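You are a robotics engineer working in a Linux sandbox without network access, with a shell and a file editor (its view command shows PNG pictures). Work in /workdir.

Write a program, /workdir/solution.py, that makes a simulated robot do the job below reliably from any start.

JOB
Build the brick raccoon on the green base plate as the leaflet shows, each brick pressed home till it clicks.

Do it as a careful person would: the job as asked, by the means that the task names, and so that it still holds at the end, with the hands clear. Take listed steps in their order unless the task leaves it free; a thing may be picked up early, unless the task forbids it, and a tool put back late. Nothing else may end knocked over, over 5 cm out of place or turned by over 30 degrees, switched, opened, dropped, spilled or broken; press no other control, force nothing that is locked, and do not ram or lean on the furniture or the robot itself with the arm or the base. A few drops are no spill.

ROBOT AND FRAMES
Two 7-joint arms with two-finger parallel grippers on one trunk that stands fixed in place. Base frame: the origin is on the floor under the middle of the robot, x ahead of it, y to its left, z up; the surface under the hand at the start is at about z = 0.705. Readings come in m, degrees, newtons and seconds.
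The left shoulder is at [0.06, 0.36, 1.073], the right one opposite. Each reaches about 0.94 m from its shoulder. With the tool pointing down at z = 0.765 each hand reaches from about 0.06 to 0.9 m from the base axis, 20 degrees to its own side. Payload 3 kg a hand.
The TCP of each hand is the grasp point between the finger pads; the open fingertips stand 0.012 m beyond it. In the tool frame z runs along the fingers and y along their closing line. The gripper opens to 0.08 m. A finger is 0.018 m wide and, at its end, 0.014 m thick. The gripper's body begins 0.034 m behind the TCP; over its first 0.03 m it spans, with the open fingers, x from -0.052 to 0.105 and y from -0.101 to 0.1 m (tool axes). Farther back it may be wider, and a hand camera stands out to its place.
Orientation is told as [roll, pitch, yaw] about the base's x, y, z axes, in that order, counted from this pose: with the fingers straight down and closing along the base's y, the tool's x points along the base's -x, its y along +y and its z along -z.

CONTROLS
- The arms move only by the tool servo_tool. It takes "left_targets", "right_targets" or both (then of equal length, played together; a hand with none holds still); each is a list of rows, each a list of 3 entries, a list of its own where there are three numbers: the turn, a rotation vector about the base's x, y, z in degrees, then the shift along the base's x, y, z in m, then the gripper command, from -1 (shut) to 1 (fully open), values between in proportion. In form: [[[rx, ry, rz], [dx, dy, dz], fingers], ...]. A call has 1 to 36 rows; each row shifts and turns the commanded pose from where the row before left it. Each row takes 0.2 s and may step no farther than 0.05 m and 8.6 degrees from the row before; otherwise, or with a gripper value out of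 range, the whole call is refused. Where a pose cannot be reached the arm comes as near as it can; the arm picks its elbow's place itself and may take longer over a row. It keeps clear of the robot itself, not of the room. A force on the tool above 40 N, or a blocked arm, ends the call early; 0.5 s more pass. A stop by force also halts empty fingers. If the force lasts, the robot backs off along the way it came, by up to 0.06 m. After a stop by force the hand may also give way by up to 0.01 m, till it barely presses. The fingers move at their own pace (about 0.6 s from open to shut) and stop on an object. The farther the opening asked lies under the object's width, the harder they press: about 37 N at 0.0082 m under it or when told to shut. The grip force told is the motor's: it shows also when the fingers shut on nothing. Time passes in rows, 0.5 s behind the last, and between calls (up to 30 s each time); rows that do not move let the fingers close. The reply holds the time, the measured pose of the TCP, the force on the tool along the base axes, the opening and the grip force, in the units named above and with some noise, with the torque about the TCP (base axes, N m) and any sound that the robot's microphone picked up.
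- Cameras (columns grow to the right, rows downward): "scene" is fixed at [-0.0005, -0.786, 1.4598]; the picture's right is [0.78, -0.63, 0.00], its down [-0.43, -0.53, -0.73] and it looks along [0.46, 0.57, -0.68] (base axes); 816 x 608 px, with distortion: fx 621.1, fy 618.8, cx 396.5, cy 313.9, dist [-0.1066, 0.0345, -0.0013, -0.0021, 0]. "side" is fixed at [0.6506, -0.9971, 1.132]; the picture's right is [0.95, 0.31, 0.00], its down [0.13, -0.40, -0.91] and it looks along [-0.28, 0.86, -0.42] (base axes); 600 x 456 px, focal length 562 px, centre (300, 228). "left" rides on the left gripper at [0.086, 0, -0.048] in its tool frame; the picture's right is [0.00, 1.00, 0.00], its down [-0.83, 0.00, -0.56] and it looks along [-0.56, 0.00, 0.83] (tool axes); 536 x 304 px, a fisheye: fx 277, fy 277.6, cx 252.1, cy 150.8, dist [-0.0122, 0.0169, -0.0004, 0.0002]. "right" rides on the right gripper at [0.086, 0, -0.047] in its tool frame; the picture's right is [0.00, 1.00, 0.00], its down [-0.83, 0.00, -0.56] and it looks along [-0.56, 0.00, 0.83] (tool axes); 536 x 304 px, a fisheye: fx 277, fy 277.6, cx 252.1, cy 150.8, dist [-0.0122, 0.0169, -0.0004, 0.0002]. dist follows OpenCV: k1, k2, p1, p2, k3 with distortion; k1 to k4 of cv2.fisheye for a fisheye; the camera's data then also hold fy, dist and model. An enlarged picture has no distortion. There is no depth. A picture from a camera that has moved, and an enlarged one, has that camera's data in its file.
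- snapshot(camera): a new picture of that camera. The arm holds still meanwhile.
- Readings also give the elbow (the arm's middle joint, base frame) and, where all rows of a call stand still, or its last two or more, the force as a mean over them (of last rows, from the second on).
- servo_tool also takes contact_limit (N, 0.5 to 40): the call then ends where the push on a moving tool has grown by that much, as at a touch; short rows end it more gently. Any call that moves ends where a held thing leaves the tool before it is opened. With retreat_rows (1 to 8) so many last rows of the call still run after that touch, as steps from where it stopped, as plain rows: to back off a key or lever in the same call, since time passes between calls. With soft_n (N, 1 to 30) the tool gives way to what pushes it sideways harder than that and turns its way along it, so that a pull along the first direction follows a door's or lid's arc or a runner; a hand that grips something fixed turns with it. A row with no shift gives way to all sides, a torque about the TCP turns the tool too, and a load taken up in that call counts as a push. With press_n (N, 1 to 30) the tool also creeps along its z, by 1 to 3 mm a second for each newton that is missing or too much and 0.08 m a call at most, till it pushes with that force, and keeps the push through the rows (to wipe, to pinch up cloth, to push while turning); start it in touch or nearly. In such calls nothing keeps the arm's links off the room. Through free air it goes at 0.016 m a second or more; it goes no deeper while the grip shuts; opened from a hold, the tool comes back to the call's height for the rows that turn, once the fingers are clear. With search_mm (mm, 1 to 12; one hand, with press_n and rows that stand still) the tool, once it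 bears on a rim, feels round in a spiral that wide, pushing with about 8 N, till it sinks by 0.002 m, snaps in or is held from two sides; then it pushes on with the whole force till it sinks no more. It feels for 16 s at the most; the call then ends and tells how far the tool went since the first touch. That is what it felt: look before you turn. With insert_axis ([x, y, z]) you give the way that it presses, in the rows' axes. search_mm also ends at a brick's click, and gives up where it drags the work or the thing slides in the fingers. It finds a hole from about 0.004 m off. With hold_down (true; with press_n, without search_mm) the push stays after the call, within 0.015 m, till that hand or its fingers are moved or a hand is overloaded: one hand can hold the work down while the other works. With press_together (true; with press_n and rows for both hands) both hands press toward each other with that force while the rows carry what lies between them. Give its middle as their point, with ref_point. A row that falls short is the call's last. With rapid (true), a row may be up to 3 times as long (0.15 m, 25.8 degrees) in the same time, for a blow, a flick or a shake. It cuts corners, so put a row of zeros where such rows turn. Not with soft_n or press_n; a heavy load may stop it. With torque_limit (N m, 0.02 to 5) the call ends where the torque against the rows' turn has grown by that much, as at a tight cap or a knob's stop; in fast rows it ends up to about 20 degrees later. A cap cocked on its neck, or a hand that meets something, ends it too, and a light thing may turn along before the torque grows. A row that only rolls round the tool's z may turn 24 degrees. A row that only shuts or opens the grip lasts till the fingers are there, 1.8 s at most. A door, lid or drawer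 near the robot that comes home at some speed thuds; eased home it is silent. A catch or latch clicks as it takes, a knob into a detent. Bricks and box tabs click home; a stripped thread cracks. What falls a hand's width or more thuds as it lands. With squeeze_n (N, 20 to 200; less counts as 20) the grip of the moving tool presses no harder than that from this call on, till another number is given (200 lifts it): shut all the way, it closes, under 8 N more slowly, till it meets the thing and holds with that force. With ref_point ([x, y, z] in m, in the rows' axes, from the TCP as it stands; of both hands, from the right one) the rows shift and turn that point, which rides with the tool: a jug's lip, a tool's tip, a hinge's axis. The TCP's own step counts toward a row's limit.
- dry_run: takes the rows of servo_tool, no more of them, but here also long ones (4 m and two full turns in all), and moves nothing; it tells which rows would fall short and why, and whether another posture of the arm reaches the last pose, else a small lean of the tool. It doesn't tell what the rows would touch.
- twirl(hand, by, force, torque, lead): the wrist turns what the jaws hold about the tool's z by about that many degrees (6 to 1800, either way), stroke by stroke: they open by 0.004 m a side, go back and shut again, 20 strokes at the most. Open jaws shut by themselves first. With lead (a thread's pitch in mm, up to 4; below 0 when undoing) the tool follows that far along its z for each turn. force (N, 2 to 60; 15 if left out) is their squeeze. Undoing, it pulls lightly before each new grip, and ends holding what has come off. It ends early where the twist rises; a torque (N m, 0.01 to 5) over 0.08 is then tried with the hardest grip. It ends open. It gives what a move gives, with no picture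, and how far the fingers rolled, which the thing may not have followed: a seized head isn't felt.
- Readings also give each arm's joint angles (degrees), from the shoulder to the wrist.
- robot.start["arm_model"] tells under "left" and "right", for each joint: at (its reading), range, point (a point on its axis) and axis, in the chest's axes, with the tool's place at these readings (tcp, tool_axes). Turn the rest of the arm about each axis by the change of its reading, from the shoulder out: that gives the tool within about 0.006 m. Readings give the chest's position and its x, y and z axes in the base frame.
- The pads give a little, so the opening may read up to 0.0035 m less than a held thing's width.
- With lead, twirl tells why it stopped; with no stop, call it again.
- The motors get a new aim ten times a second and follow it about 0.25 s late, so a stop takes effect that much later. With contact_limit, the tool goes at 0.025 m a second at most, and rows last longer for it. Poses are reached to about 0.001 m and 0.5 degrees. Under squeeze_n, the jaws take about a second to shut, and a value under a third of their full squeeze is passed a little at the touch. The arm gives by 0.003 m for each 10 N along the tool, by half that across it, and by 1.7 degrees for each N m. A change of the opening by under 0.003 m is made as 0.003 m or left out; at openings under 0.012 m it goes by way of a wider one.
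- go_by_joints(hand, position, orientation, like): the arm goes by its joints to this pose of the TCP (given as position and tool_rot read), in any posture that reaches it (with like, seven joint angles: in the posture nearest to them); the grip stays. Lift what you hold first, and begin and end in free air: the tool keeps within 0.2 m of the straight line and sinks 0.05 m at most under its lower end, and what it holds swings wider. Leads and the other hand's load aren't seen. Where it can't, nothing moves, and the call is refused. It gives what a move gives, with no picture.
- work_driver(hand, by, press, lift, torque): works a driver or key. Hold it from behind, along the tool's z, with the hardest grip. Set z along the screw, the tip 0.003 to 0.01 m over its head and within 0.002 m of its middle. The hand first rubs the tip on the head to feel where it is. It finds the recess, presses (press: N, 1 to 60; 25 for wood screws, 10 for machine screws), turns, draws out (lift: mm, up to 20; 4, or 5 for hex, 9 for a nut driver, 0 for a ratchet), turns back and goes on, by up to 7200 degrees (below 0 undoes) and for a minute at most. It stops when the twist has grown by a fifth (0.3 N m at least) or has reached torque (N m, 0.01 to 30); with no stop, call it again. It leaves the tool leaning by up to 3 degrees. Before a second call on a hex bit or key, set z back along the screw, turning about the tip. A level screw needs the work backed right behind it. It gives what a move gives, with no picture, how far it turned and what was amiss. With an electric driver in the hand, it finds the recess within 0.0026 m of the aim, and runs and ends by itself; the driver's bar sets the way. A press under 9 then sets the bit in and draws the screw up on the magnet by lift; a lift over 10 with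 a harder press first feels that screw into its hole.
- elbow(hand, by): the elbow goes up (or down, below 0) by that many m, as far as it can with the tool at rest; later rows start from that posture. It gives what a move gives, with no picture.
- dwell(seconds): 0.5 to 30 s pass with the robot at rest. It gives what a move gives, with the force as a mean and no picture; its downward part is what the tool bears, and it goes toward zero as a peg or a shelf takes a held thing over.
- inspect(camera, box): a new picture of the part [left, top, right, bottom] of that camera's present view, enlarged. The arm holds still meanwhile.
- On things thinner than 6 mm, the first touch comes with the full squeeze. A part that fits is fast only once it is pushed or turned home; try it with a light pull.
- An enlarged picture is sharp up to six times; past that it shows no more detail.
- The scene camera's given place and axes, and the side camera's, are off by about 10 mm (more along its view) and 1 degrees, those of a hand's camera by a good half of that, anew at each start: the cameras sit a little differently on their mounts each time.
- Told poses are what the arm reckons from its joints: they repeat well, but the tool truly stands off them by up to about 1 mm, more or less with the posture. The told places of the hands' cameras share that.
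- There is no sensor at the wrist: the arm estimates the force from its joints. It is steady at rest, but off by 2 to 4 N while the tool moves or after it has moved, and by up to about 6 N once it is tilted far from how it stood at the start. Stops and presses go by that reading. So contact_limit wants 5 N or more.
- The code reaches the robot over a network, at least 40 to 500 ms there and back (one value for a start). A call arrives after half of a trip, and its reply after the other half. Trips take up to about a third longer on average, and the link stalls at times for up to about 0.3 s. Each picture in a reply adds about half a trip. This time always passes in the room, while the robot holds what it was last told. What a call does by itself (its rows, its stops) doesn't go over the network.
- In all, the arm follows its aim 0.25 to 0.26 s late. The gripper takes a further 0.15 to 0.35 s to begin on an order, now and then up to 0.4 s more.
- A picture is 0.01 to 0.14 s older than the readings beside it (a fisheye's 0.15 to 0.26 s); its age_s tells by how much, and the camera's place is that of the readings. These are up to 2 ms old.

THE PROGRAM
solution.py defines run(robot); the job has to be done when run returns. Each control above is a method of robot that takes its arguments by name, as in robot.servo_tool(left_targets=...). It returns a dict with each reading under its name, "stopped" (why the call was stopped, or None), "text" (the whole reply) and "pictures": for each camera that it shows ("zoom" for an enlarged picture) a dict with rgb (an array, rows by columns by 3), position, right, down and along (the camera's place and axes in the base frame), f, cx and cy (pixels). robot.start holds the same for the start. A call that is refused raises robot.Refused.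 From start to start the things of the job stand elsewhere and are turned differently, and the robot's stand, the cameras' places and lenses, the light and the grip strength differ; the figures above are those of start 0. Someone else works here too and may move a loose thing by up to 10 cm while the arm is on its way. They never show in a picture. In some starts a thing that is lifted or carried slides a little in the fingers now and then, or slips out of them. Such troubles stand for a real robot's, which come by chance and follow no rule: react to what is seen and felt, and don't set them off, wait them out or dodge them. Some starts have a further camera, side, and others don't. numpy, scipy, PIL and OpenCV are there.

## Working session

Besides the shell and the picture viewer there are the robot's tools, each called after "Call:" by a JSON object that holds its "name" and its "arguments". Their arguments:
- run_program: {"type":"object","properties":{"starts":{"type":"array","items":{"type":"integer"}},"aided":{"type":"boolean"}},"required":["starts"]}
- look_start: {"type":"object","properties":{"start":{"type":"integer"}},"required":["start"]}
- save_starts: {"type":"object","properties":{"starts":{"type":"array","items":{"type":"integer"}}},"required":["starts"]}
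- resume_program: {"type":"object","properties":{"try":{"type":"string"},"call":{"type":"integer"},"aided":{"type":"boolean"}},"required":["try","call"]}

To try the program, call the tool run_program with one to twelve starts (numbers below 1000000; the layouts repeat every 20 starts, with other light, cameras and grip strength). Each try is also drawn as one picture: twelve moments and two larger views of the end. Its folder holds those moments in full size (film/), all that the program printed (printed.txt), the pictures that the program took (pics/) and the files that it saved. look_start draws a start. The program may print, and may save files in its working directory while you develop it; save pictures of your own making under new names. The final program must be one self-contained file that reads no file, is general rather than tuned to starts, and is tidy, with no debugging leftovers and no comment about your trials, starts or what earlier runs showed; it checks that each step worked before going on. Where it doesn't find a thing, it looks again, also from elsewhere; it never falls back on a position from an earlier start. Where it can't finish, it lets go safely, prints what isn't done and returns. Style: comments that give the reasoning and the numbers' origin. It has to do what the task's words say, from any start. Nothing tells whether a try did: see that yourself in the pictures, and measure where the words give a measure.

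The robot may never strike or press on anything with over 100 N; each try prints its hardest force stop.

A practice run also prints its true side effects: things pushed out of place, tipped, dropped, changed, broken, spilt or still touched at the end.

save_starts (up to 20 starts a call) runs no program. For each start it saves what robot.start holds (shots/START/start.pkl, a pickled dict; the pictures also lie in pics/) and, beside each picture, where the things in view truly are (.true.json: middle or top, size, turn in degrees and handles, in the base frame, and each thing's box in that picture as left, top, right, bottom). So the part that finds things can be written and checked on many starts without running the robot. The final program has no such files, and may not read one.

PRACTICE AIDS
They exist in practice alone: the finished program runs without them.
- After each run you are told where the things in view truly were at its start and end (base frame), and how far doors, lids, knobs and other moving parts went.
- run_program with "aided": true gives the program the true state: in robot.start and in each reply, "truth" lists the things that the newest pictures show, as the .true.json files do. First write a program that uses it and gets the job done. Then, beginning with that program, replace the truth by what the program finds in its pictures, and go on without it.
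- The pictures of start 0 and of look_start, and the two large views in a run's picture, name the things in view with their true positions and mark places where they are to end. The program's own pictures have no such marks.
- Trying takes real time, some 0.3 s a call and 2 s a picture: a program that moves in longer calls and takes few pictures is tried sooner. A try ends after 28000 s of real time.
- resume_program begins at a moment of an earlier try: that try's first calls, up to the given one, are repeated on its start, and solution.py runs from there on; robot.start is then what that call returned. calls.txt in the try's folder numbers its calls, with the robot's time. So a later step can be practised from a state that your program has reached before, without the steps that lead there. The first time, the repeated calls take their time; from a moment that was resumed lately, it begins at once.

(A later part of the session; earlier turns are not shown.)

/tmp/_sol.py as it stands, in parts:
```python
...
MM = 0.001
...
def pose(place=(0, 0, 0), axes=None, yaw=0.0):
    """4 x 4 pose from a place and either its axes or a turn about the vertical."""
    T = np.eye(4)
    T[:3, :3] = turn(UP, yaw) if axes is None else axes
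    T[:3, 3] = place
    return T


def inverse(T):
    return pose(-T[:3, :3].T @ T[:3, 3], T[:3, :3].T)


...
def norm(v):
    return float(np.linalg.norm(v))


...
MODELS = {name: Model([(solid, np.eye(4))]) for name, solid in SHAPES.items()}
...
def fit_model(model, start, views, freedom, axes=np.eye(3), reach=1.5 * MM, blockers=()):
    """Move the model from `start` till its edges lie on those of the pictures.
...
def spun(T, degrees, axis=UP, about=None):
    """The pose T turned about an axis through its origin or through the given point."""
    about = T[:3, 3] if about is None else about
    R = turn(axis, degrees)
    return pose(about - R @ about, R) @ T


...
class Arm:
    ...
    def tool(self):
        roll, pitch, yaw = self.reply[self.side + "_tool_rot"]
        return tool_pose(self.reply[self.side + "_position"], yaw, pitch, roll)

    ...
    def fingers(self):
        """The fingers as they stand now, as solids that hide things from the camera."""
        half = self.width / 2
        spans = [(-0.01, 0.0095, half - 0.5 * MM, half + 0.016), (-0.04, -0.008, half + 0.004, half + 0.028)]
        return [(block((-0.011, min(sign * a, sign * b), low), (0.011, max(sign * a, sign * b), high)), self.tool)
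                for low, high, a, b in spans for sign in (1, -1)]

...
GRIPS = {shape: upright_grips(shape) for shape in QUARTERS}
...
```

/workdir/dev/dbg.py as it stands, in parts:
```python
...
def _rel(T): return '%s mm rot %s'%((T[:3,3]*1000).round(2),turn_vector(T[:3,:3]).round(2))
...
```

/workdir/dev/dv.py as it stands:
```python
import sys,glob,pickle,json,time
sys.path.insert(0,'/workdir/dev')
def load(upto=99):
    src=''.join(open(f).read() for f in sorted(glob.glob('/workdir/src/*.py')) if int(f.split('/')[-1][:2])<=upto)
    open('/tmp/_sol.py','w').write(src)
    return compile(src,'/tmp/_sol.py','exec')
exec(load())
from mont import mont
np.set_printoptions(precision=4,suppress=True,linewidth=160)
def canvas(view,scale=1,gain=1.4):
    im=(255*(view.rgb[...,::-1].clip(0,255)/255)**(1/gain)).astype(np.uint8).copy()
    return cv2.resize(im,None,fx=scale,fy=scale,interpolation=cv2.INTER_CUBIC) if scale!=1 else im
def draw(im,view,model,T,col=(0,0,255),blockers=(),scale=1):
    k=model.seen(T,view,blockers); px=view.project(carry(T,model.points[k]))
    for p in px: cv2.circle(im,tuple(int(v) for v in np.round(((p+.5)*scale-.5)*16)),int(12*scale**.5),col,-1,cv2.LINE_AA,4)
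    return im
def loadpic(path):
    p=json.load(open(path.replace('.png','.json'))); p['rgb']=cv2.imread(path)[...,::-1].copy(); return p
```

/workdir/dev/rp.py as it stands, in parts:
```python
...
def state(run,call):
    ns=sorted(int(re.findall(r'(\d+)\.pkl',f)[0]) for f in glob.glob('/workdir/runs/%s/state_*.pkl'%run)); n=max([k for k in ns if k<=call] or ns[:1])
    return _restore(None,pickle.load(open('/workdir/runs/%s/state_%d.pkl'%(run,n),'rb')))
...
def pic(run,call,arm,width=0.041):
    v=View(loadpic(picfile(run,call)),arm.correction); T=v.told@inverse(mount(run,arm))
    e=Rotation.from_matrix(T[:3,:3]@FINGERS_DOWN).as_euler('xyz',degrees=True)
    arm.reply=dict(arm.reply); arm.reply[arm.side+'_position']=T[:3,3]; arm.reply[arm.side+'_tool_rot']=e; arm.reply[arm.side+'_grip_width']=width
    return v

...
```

View /workdir/view/a.png

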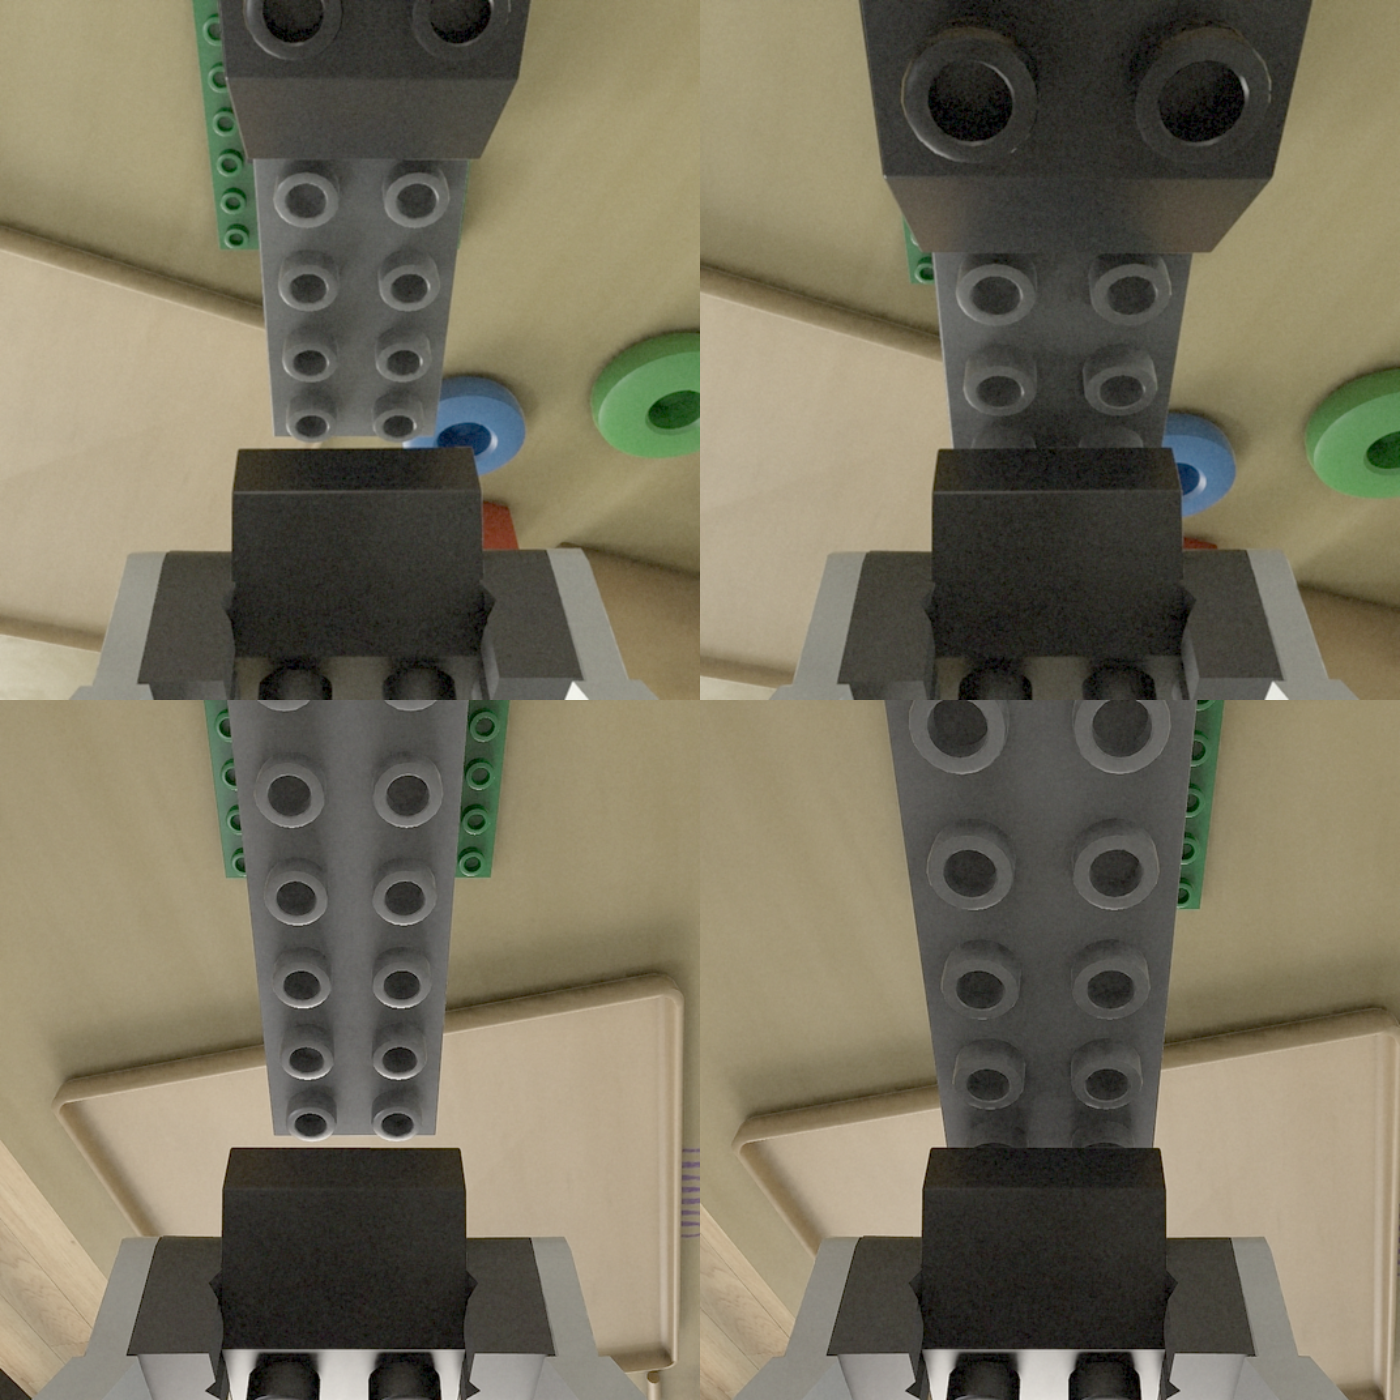

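```bash
cd /workdir && cat > /tmp/t1.py <<'EOF'
import sys; sys.path.insert(0,'/workdir/dev')
from rp import *
ims=[]
for run,calls in (('023_start117',(519,521)),('023_start115',(479,481))):
    b=state(run,calls[0]); 
    arm=b.active
    for c in calls:
        v=pic(run,c,arm,0.0306)
        best=None
        for g in GRIPS['slope']:
            if g.firm and g.cost<.1:
                exp=arm.tool@inverse(g.pose)
                f=fit_model(MODELS['slope'],exp,[v],[3*MM,.7*MM,3*MM,.1,.03,.2],arm.tool[:3,:3],blockers=arm.fingers())
                if best is None or f.quality>best[0].quality: best=f,exp
        f,exp=best
        t=fit_model(MODELS['slope'],f.pose,[v],[3*MM,.7*MM,3*MM,.1,3,.2],arm.tool[:3,:3],blockers=arm.fingers())
        t=max([fit_model(MODELS['slope'],spun(f.pose,a,arm.tool[:3,1],arm.tool[:3,3]),[v],[3*MM,.7*MM,3*MM,.1,3,.2],arm.tool[:3,:3],blockers=arm.fingers()) for a in (0,4,-4)],key=lambda f:f.quality)
        print(run,c,'same',round(f.quality,2),_rel(inverse(arm.tool)@f.pose@inverse(exp)@arm.tool),'turned',round(t.quality,2),_rel(inverse(arm.tool)@t.pose@inverse(exp)@arm.tool))
        im=canvas(v,3,2.2); draw(im,v,MODELS['slope'],f.pose,(0,0,255),arm.fingers(),3); draw(im,v,MODELS['slope'],t.pose,(0,255,0),arm.fingers(),3)
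        ims.append(im[950:,400:1250])
cv2.imwrite('/workdir/view/a.png',np.vstack([np.hstack(ims[:2]),np.hstack(ims[2:])]))
EOF
python /tmp/t1.py
```

```text
Traceback (most recent call last):
  File "/tmp/t1.py", line 18, in <module>
    print(run,c,'same',round(f.quality,2),_rel(inverse(arm.tool)@f.pose@inverse(exp)@arm.tool),'turned',round(t.quality,2),_rel(inverse(arm.tool)@t.pose@inverse(exp)@arm.tool))
                                          ^^^^
NameError: name '_rel' is not defined
```

View /workdir/view/a.png

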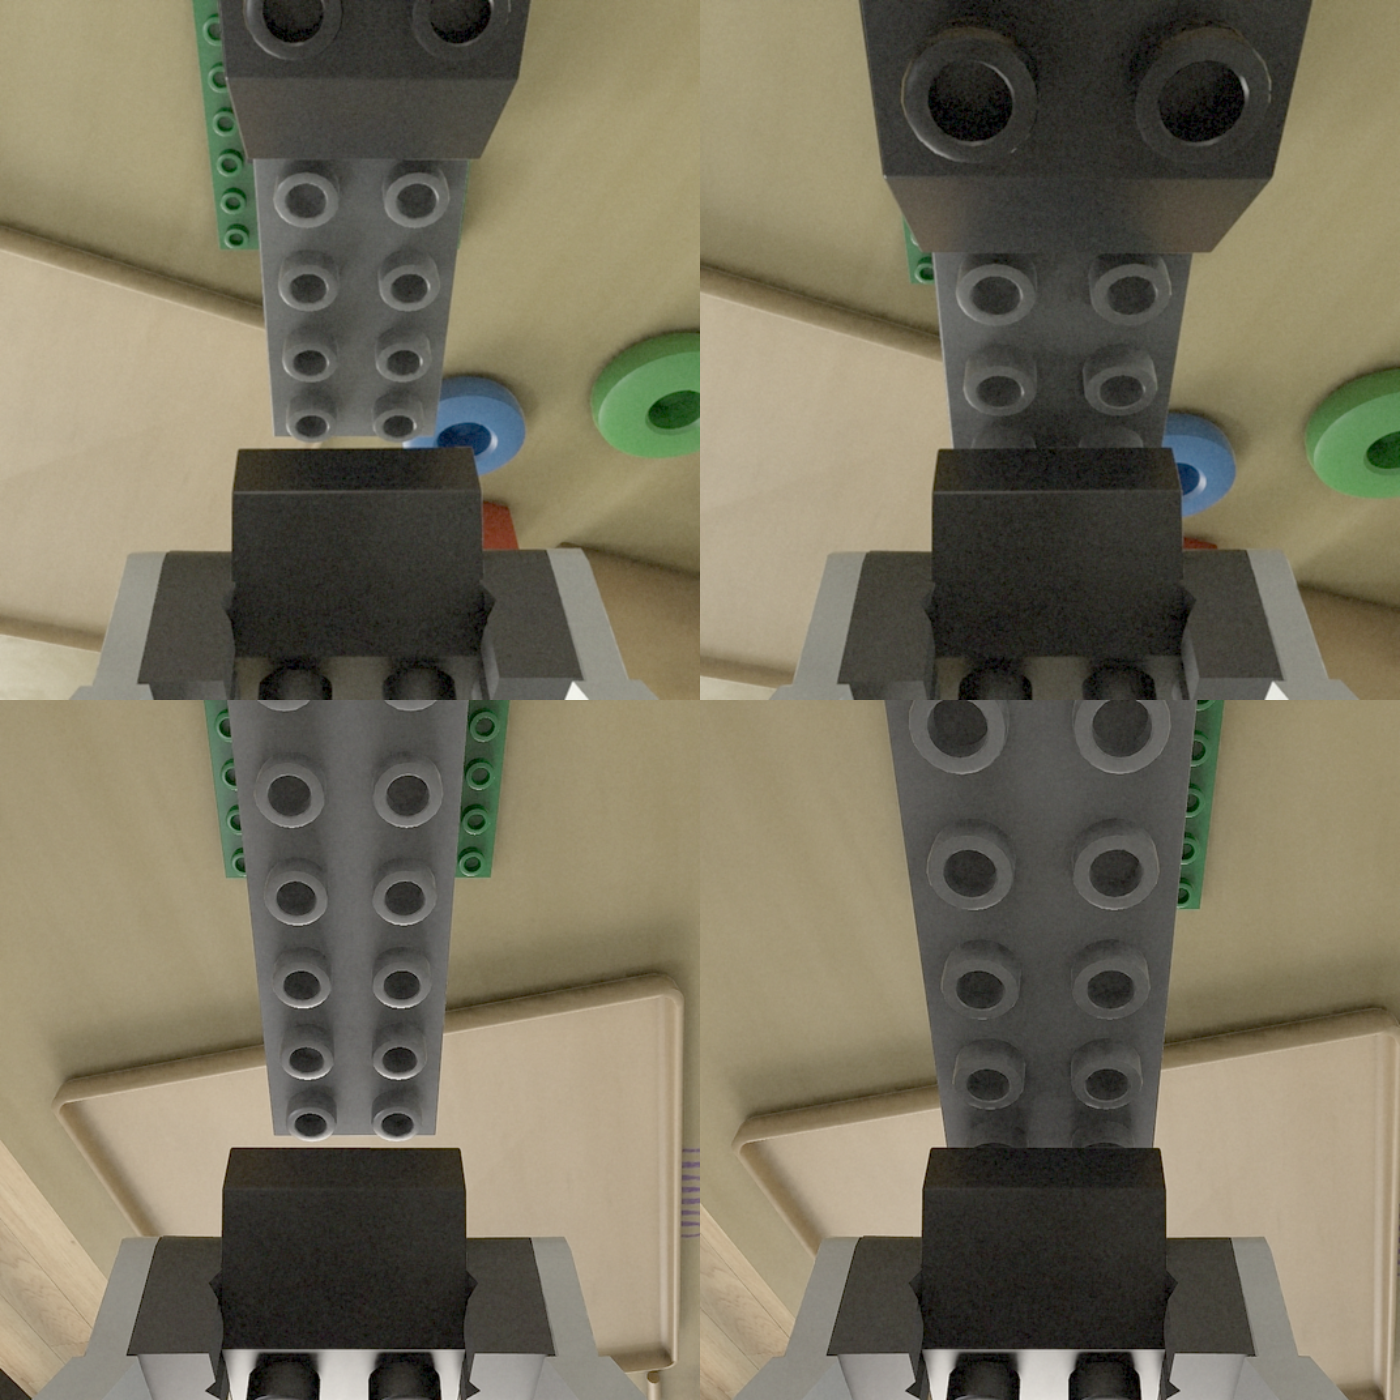

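```bash
cd /workdir && echo "rel=_rel; P=_p" >> dev/rp.py && sed -i 's/_rel(/rel(/g' /tmp/t1.py && python /tmp/t1.py
```

```text
023_start117 519 same 0.81 [ 0.48 -0.09 -0.32] mm rot [-0. -0.  0.] turned 0.87 [ 1.23 -0.1  -0.71] mm rot [-0.   -4.37  0.01]
023_start117 521 same 0.74 [ 0.56 -0.08 -0.36] mm rot [-0. -0.  0.] turned 0.83 [ 1.29 -0.1  -0.76] mm rot [-0.   -4.29  0.  ]
023_start115 479 same 0.8 [ 0.1   0.09 -0.7 ] mm rot [-0. -0.  0.] turned 0.84 [ 0.96  0.08 -1.15] mm rot [-0.   -4.45  0.01]
023_start115 481 same 0.74 [ 0.12  0.08 -0.68] mm rot [-0. -0.  0.] turned 0.86 [ 0.95  0.08 -1.15] mm rot [-0.   -4.08  0.01]
```

View /workdir/view/a.png

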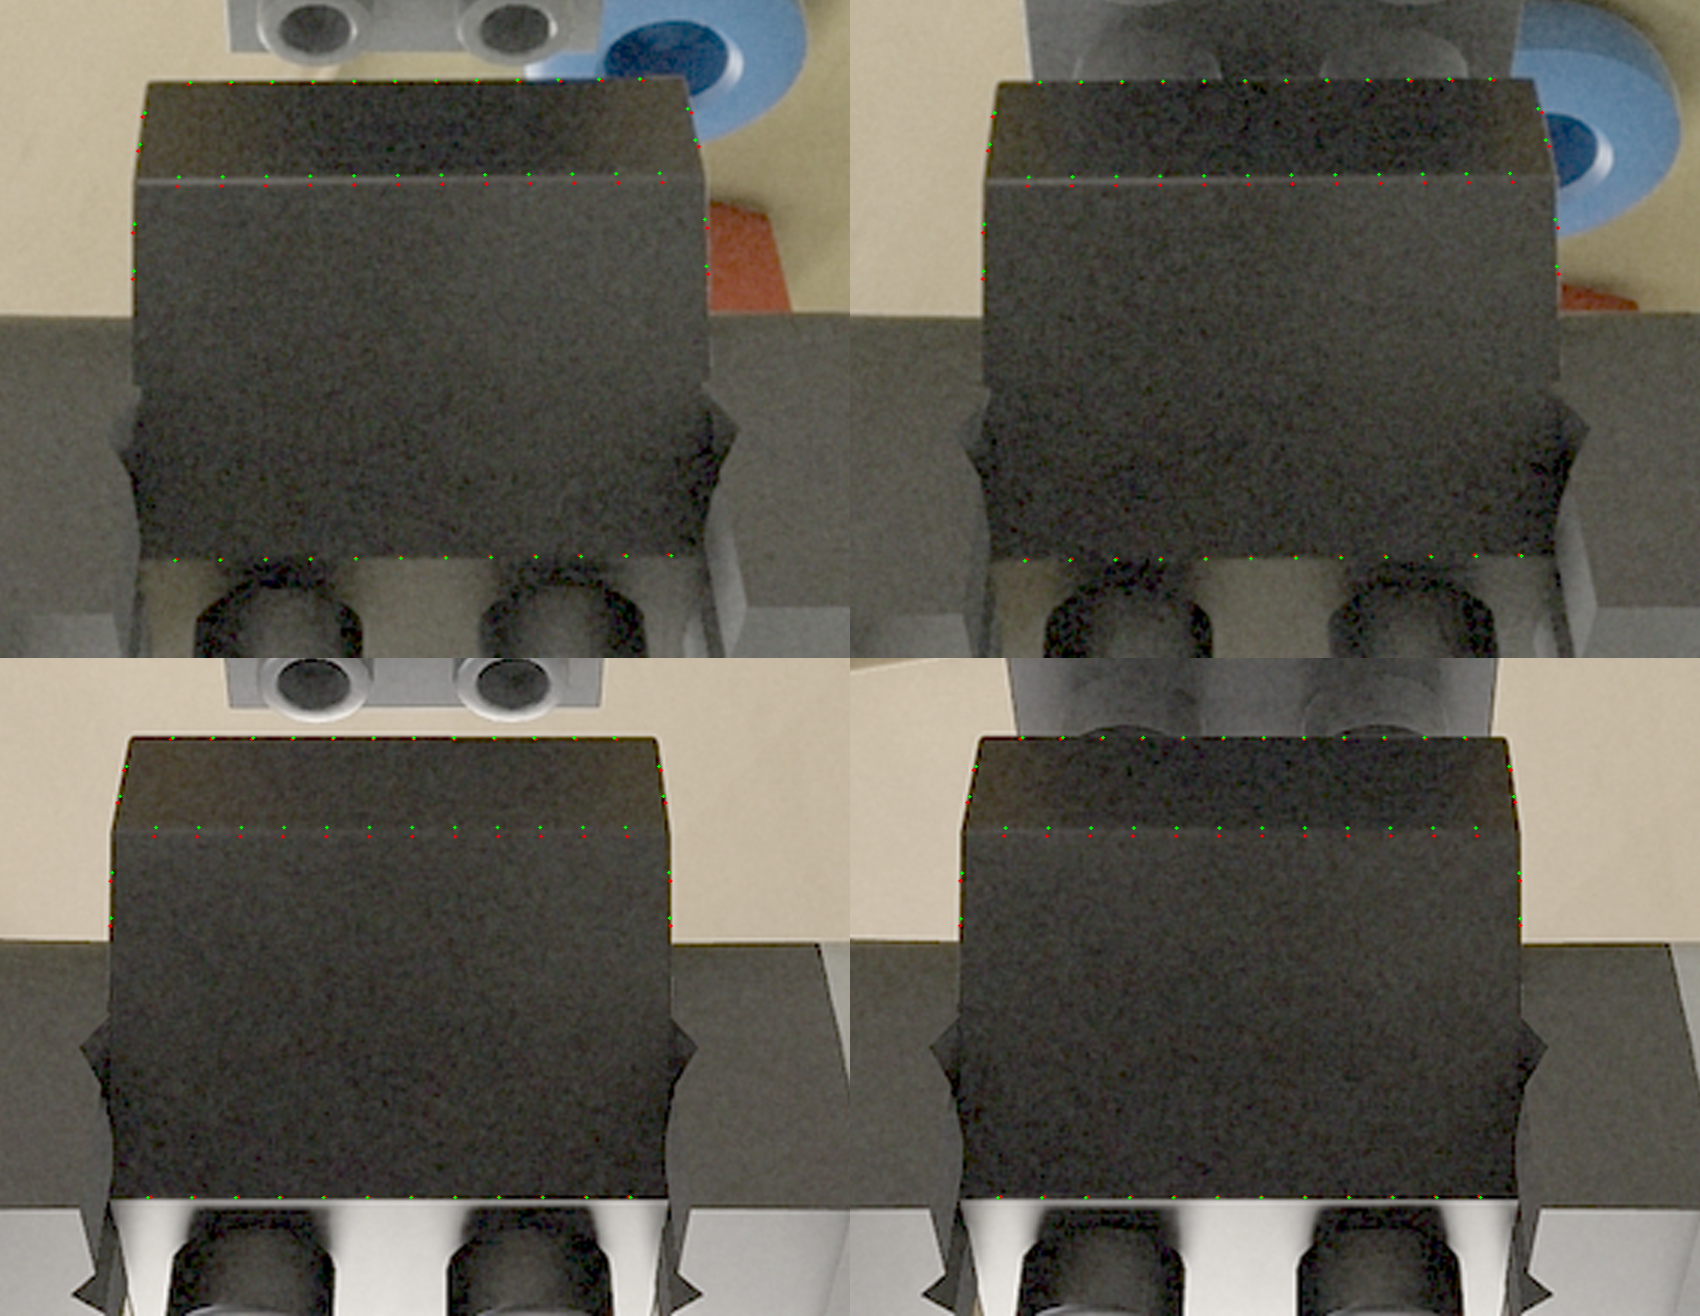

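```bash
cd /workdir && cat > dev/lat.py <<'EOF'
# lateral force slope during presses
import re,glob,sys,numpy as np
rows=[]
for d in sorted(glob.glob('/workdir/runs/%s*'%sys.argv[1])):
    cur=[]
    for l in open(d+'/verbose.txt'):
        m=re.match(r"\[(\d+) \S+ (\w+) (\d+) (\{.*?\}) tool \[(.*?)\] aim-tool \[(.*?)\] \[(.*?)\] F \[(.*?)\] w (\S+)",l)
        if not m: continue
        v=lambda k:np.array([float(x) for x in m[k].split()])
        if 'pushing' in m[4] and v(8)[2]>5: cur.append((int(m[1]),m[2],v(5),v(6),v(8),float(m[9])))
        elif cur:
            if len(cur)>=5 and cur[-1][4][2]-cur[0][4][2]>12:
                s=np.array([60,360 if cur[0][1]=='left' else -360,1073]); p=cur[0][2]; i=(s-p)*[1,1,0]; r=np.linalg.norm(i); i/=r; side=np.cross([0,0,1],i)*(1 if cur[0][1]=='left' else -1)
                F=np.array([c[4] for c in cur]); A=np.array([c[3] for c in cur]); T=np.array([c[2] for c in cur])
                sl=lambda y:np.polyfit(F[:,2],y,1)[0]
                rows.append((p[2],r,sl(F@i),sl(F@side),sl(A@i),sl(A[:,2]),sl(T@i),sl(T@side),cur[0][5]<0.01,(F@i).mean(),(F@side).mean()))
            cur=[]
R=np.array(rows,float); np.set_printoptions(precision=3,suppress=True,linewidth=160)
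print('z r dFin/dFz dFside/dFz dAin/dFz dAz/dFz dTin dTside thumb Fin Fside')
for lo,hi in ((700,745),(745,785),(785,825),(825,855),(855,900)):
  for a,b in ((0,600),(600,680),(680,900)):
    k=(R[:,0]>=lo)&(R[:,0]<hi)&(R[:,1]>=a)&(R[:,1]<b)
    if k.sum(): print(k.sum(),np.median(R[k],0),'sd',R[k].std(0)[2:4])
EOF
python dev/lat.py 02[13]
```

```text
z r dFin/dFz dFside/dFz dAin/dFz dAz/dFz dTin dTside thumb Fin Fside
1 [733.7   627.863   0.27   -0.087   0.14   -0.387  -0.046   0.004   0.      4.246  -2.177] sd [0. 0.]
2 [734.05  727.019   0.121  -0.005   0.179  -0.664  -0.038   0.004   0.      3.41   -0.576] sd [0.027 0.018]
3 [753.3   557.287   0.178  -0.001   0.099  -0.415  -0.015   0.002   0.      3.272  -0.429] sd [0.026 0.02 ]
3 [754.4   665.331   0.128  -0.005   0.144  -0.566  -0.02   -0.003   0.      2.962  -0.355] sd [0.12  0.045]
10 [753.65  754.055   0.143  -0.016   0.159  -0.626  -0.018   0.      0.      3.268   0.221] sd [0.091 0.02 ]
2 [812.45  666.806   0.153  -0.02    0.116  -0.496  -0.021  -0.004   0.      2.989   0.219] sd [0.018 0.01 ]
11 [811.2   738.448   0.256  -0.025   0.137  -0.626  -0.028  -0.006   0.      2.928  -0.59 ] sd [0.116 0.047]
2 [849.5   560.053   0.152   0.004   0.082  -0.466  -0.01   -0.002   0.      3.507  -0.431] sd [0.052 0.004]
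2 [851.65  662.174   0.175  -0.02    0.11   -0.578  -0.018   0.003   0.      5.248  -0.749] sd [0.001 0.021]
10 [849.6   734.752   0.175  -0.008   0.117  -0.635  -0.017   0.002   0.      3.898  -1.056] sd [0.038 0.026]
8 [874.35  578.558   0.18   -0.026   0.079  -0.489  -0.016   0.002   1.      4.926  -0.296] sd [0.039 0.044]
8 [864.85  616.512   0.198  -0.041   0.094  -0.525  -0.018  -0.006   0.      4.112  -0.092] sd [0.04  0.045]
13 [864.6   750.34    0.14   -0.006   0.103  -0.646  -0.015   0.002   1.      4.173  -0.86 ] sd [0.115 0.022]
```

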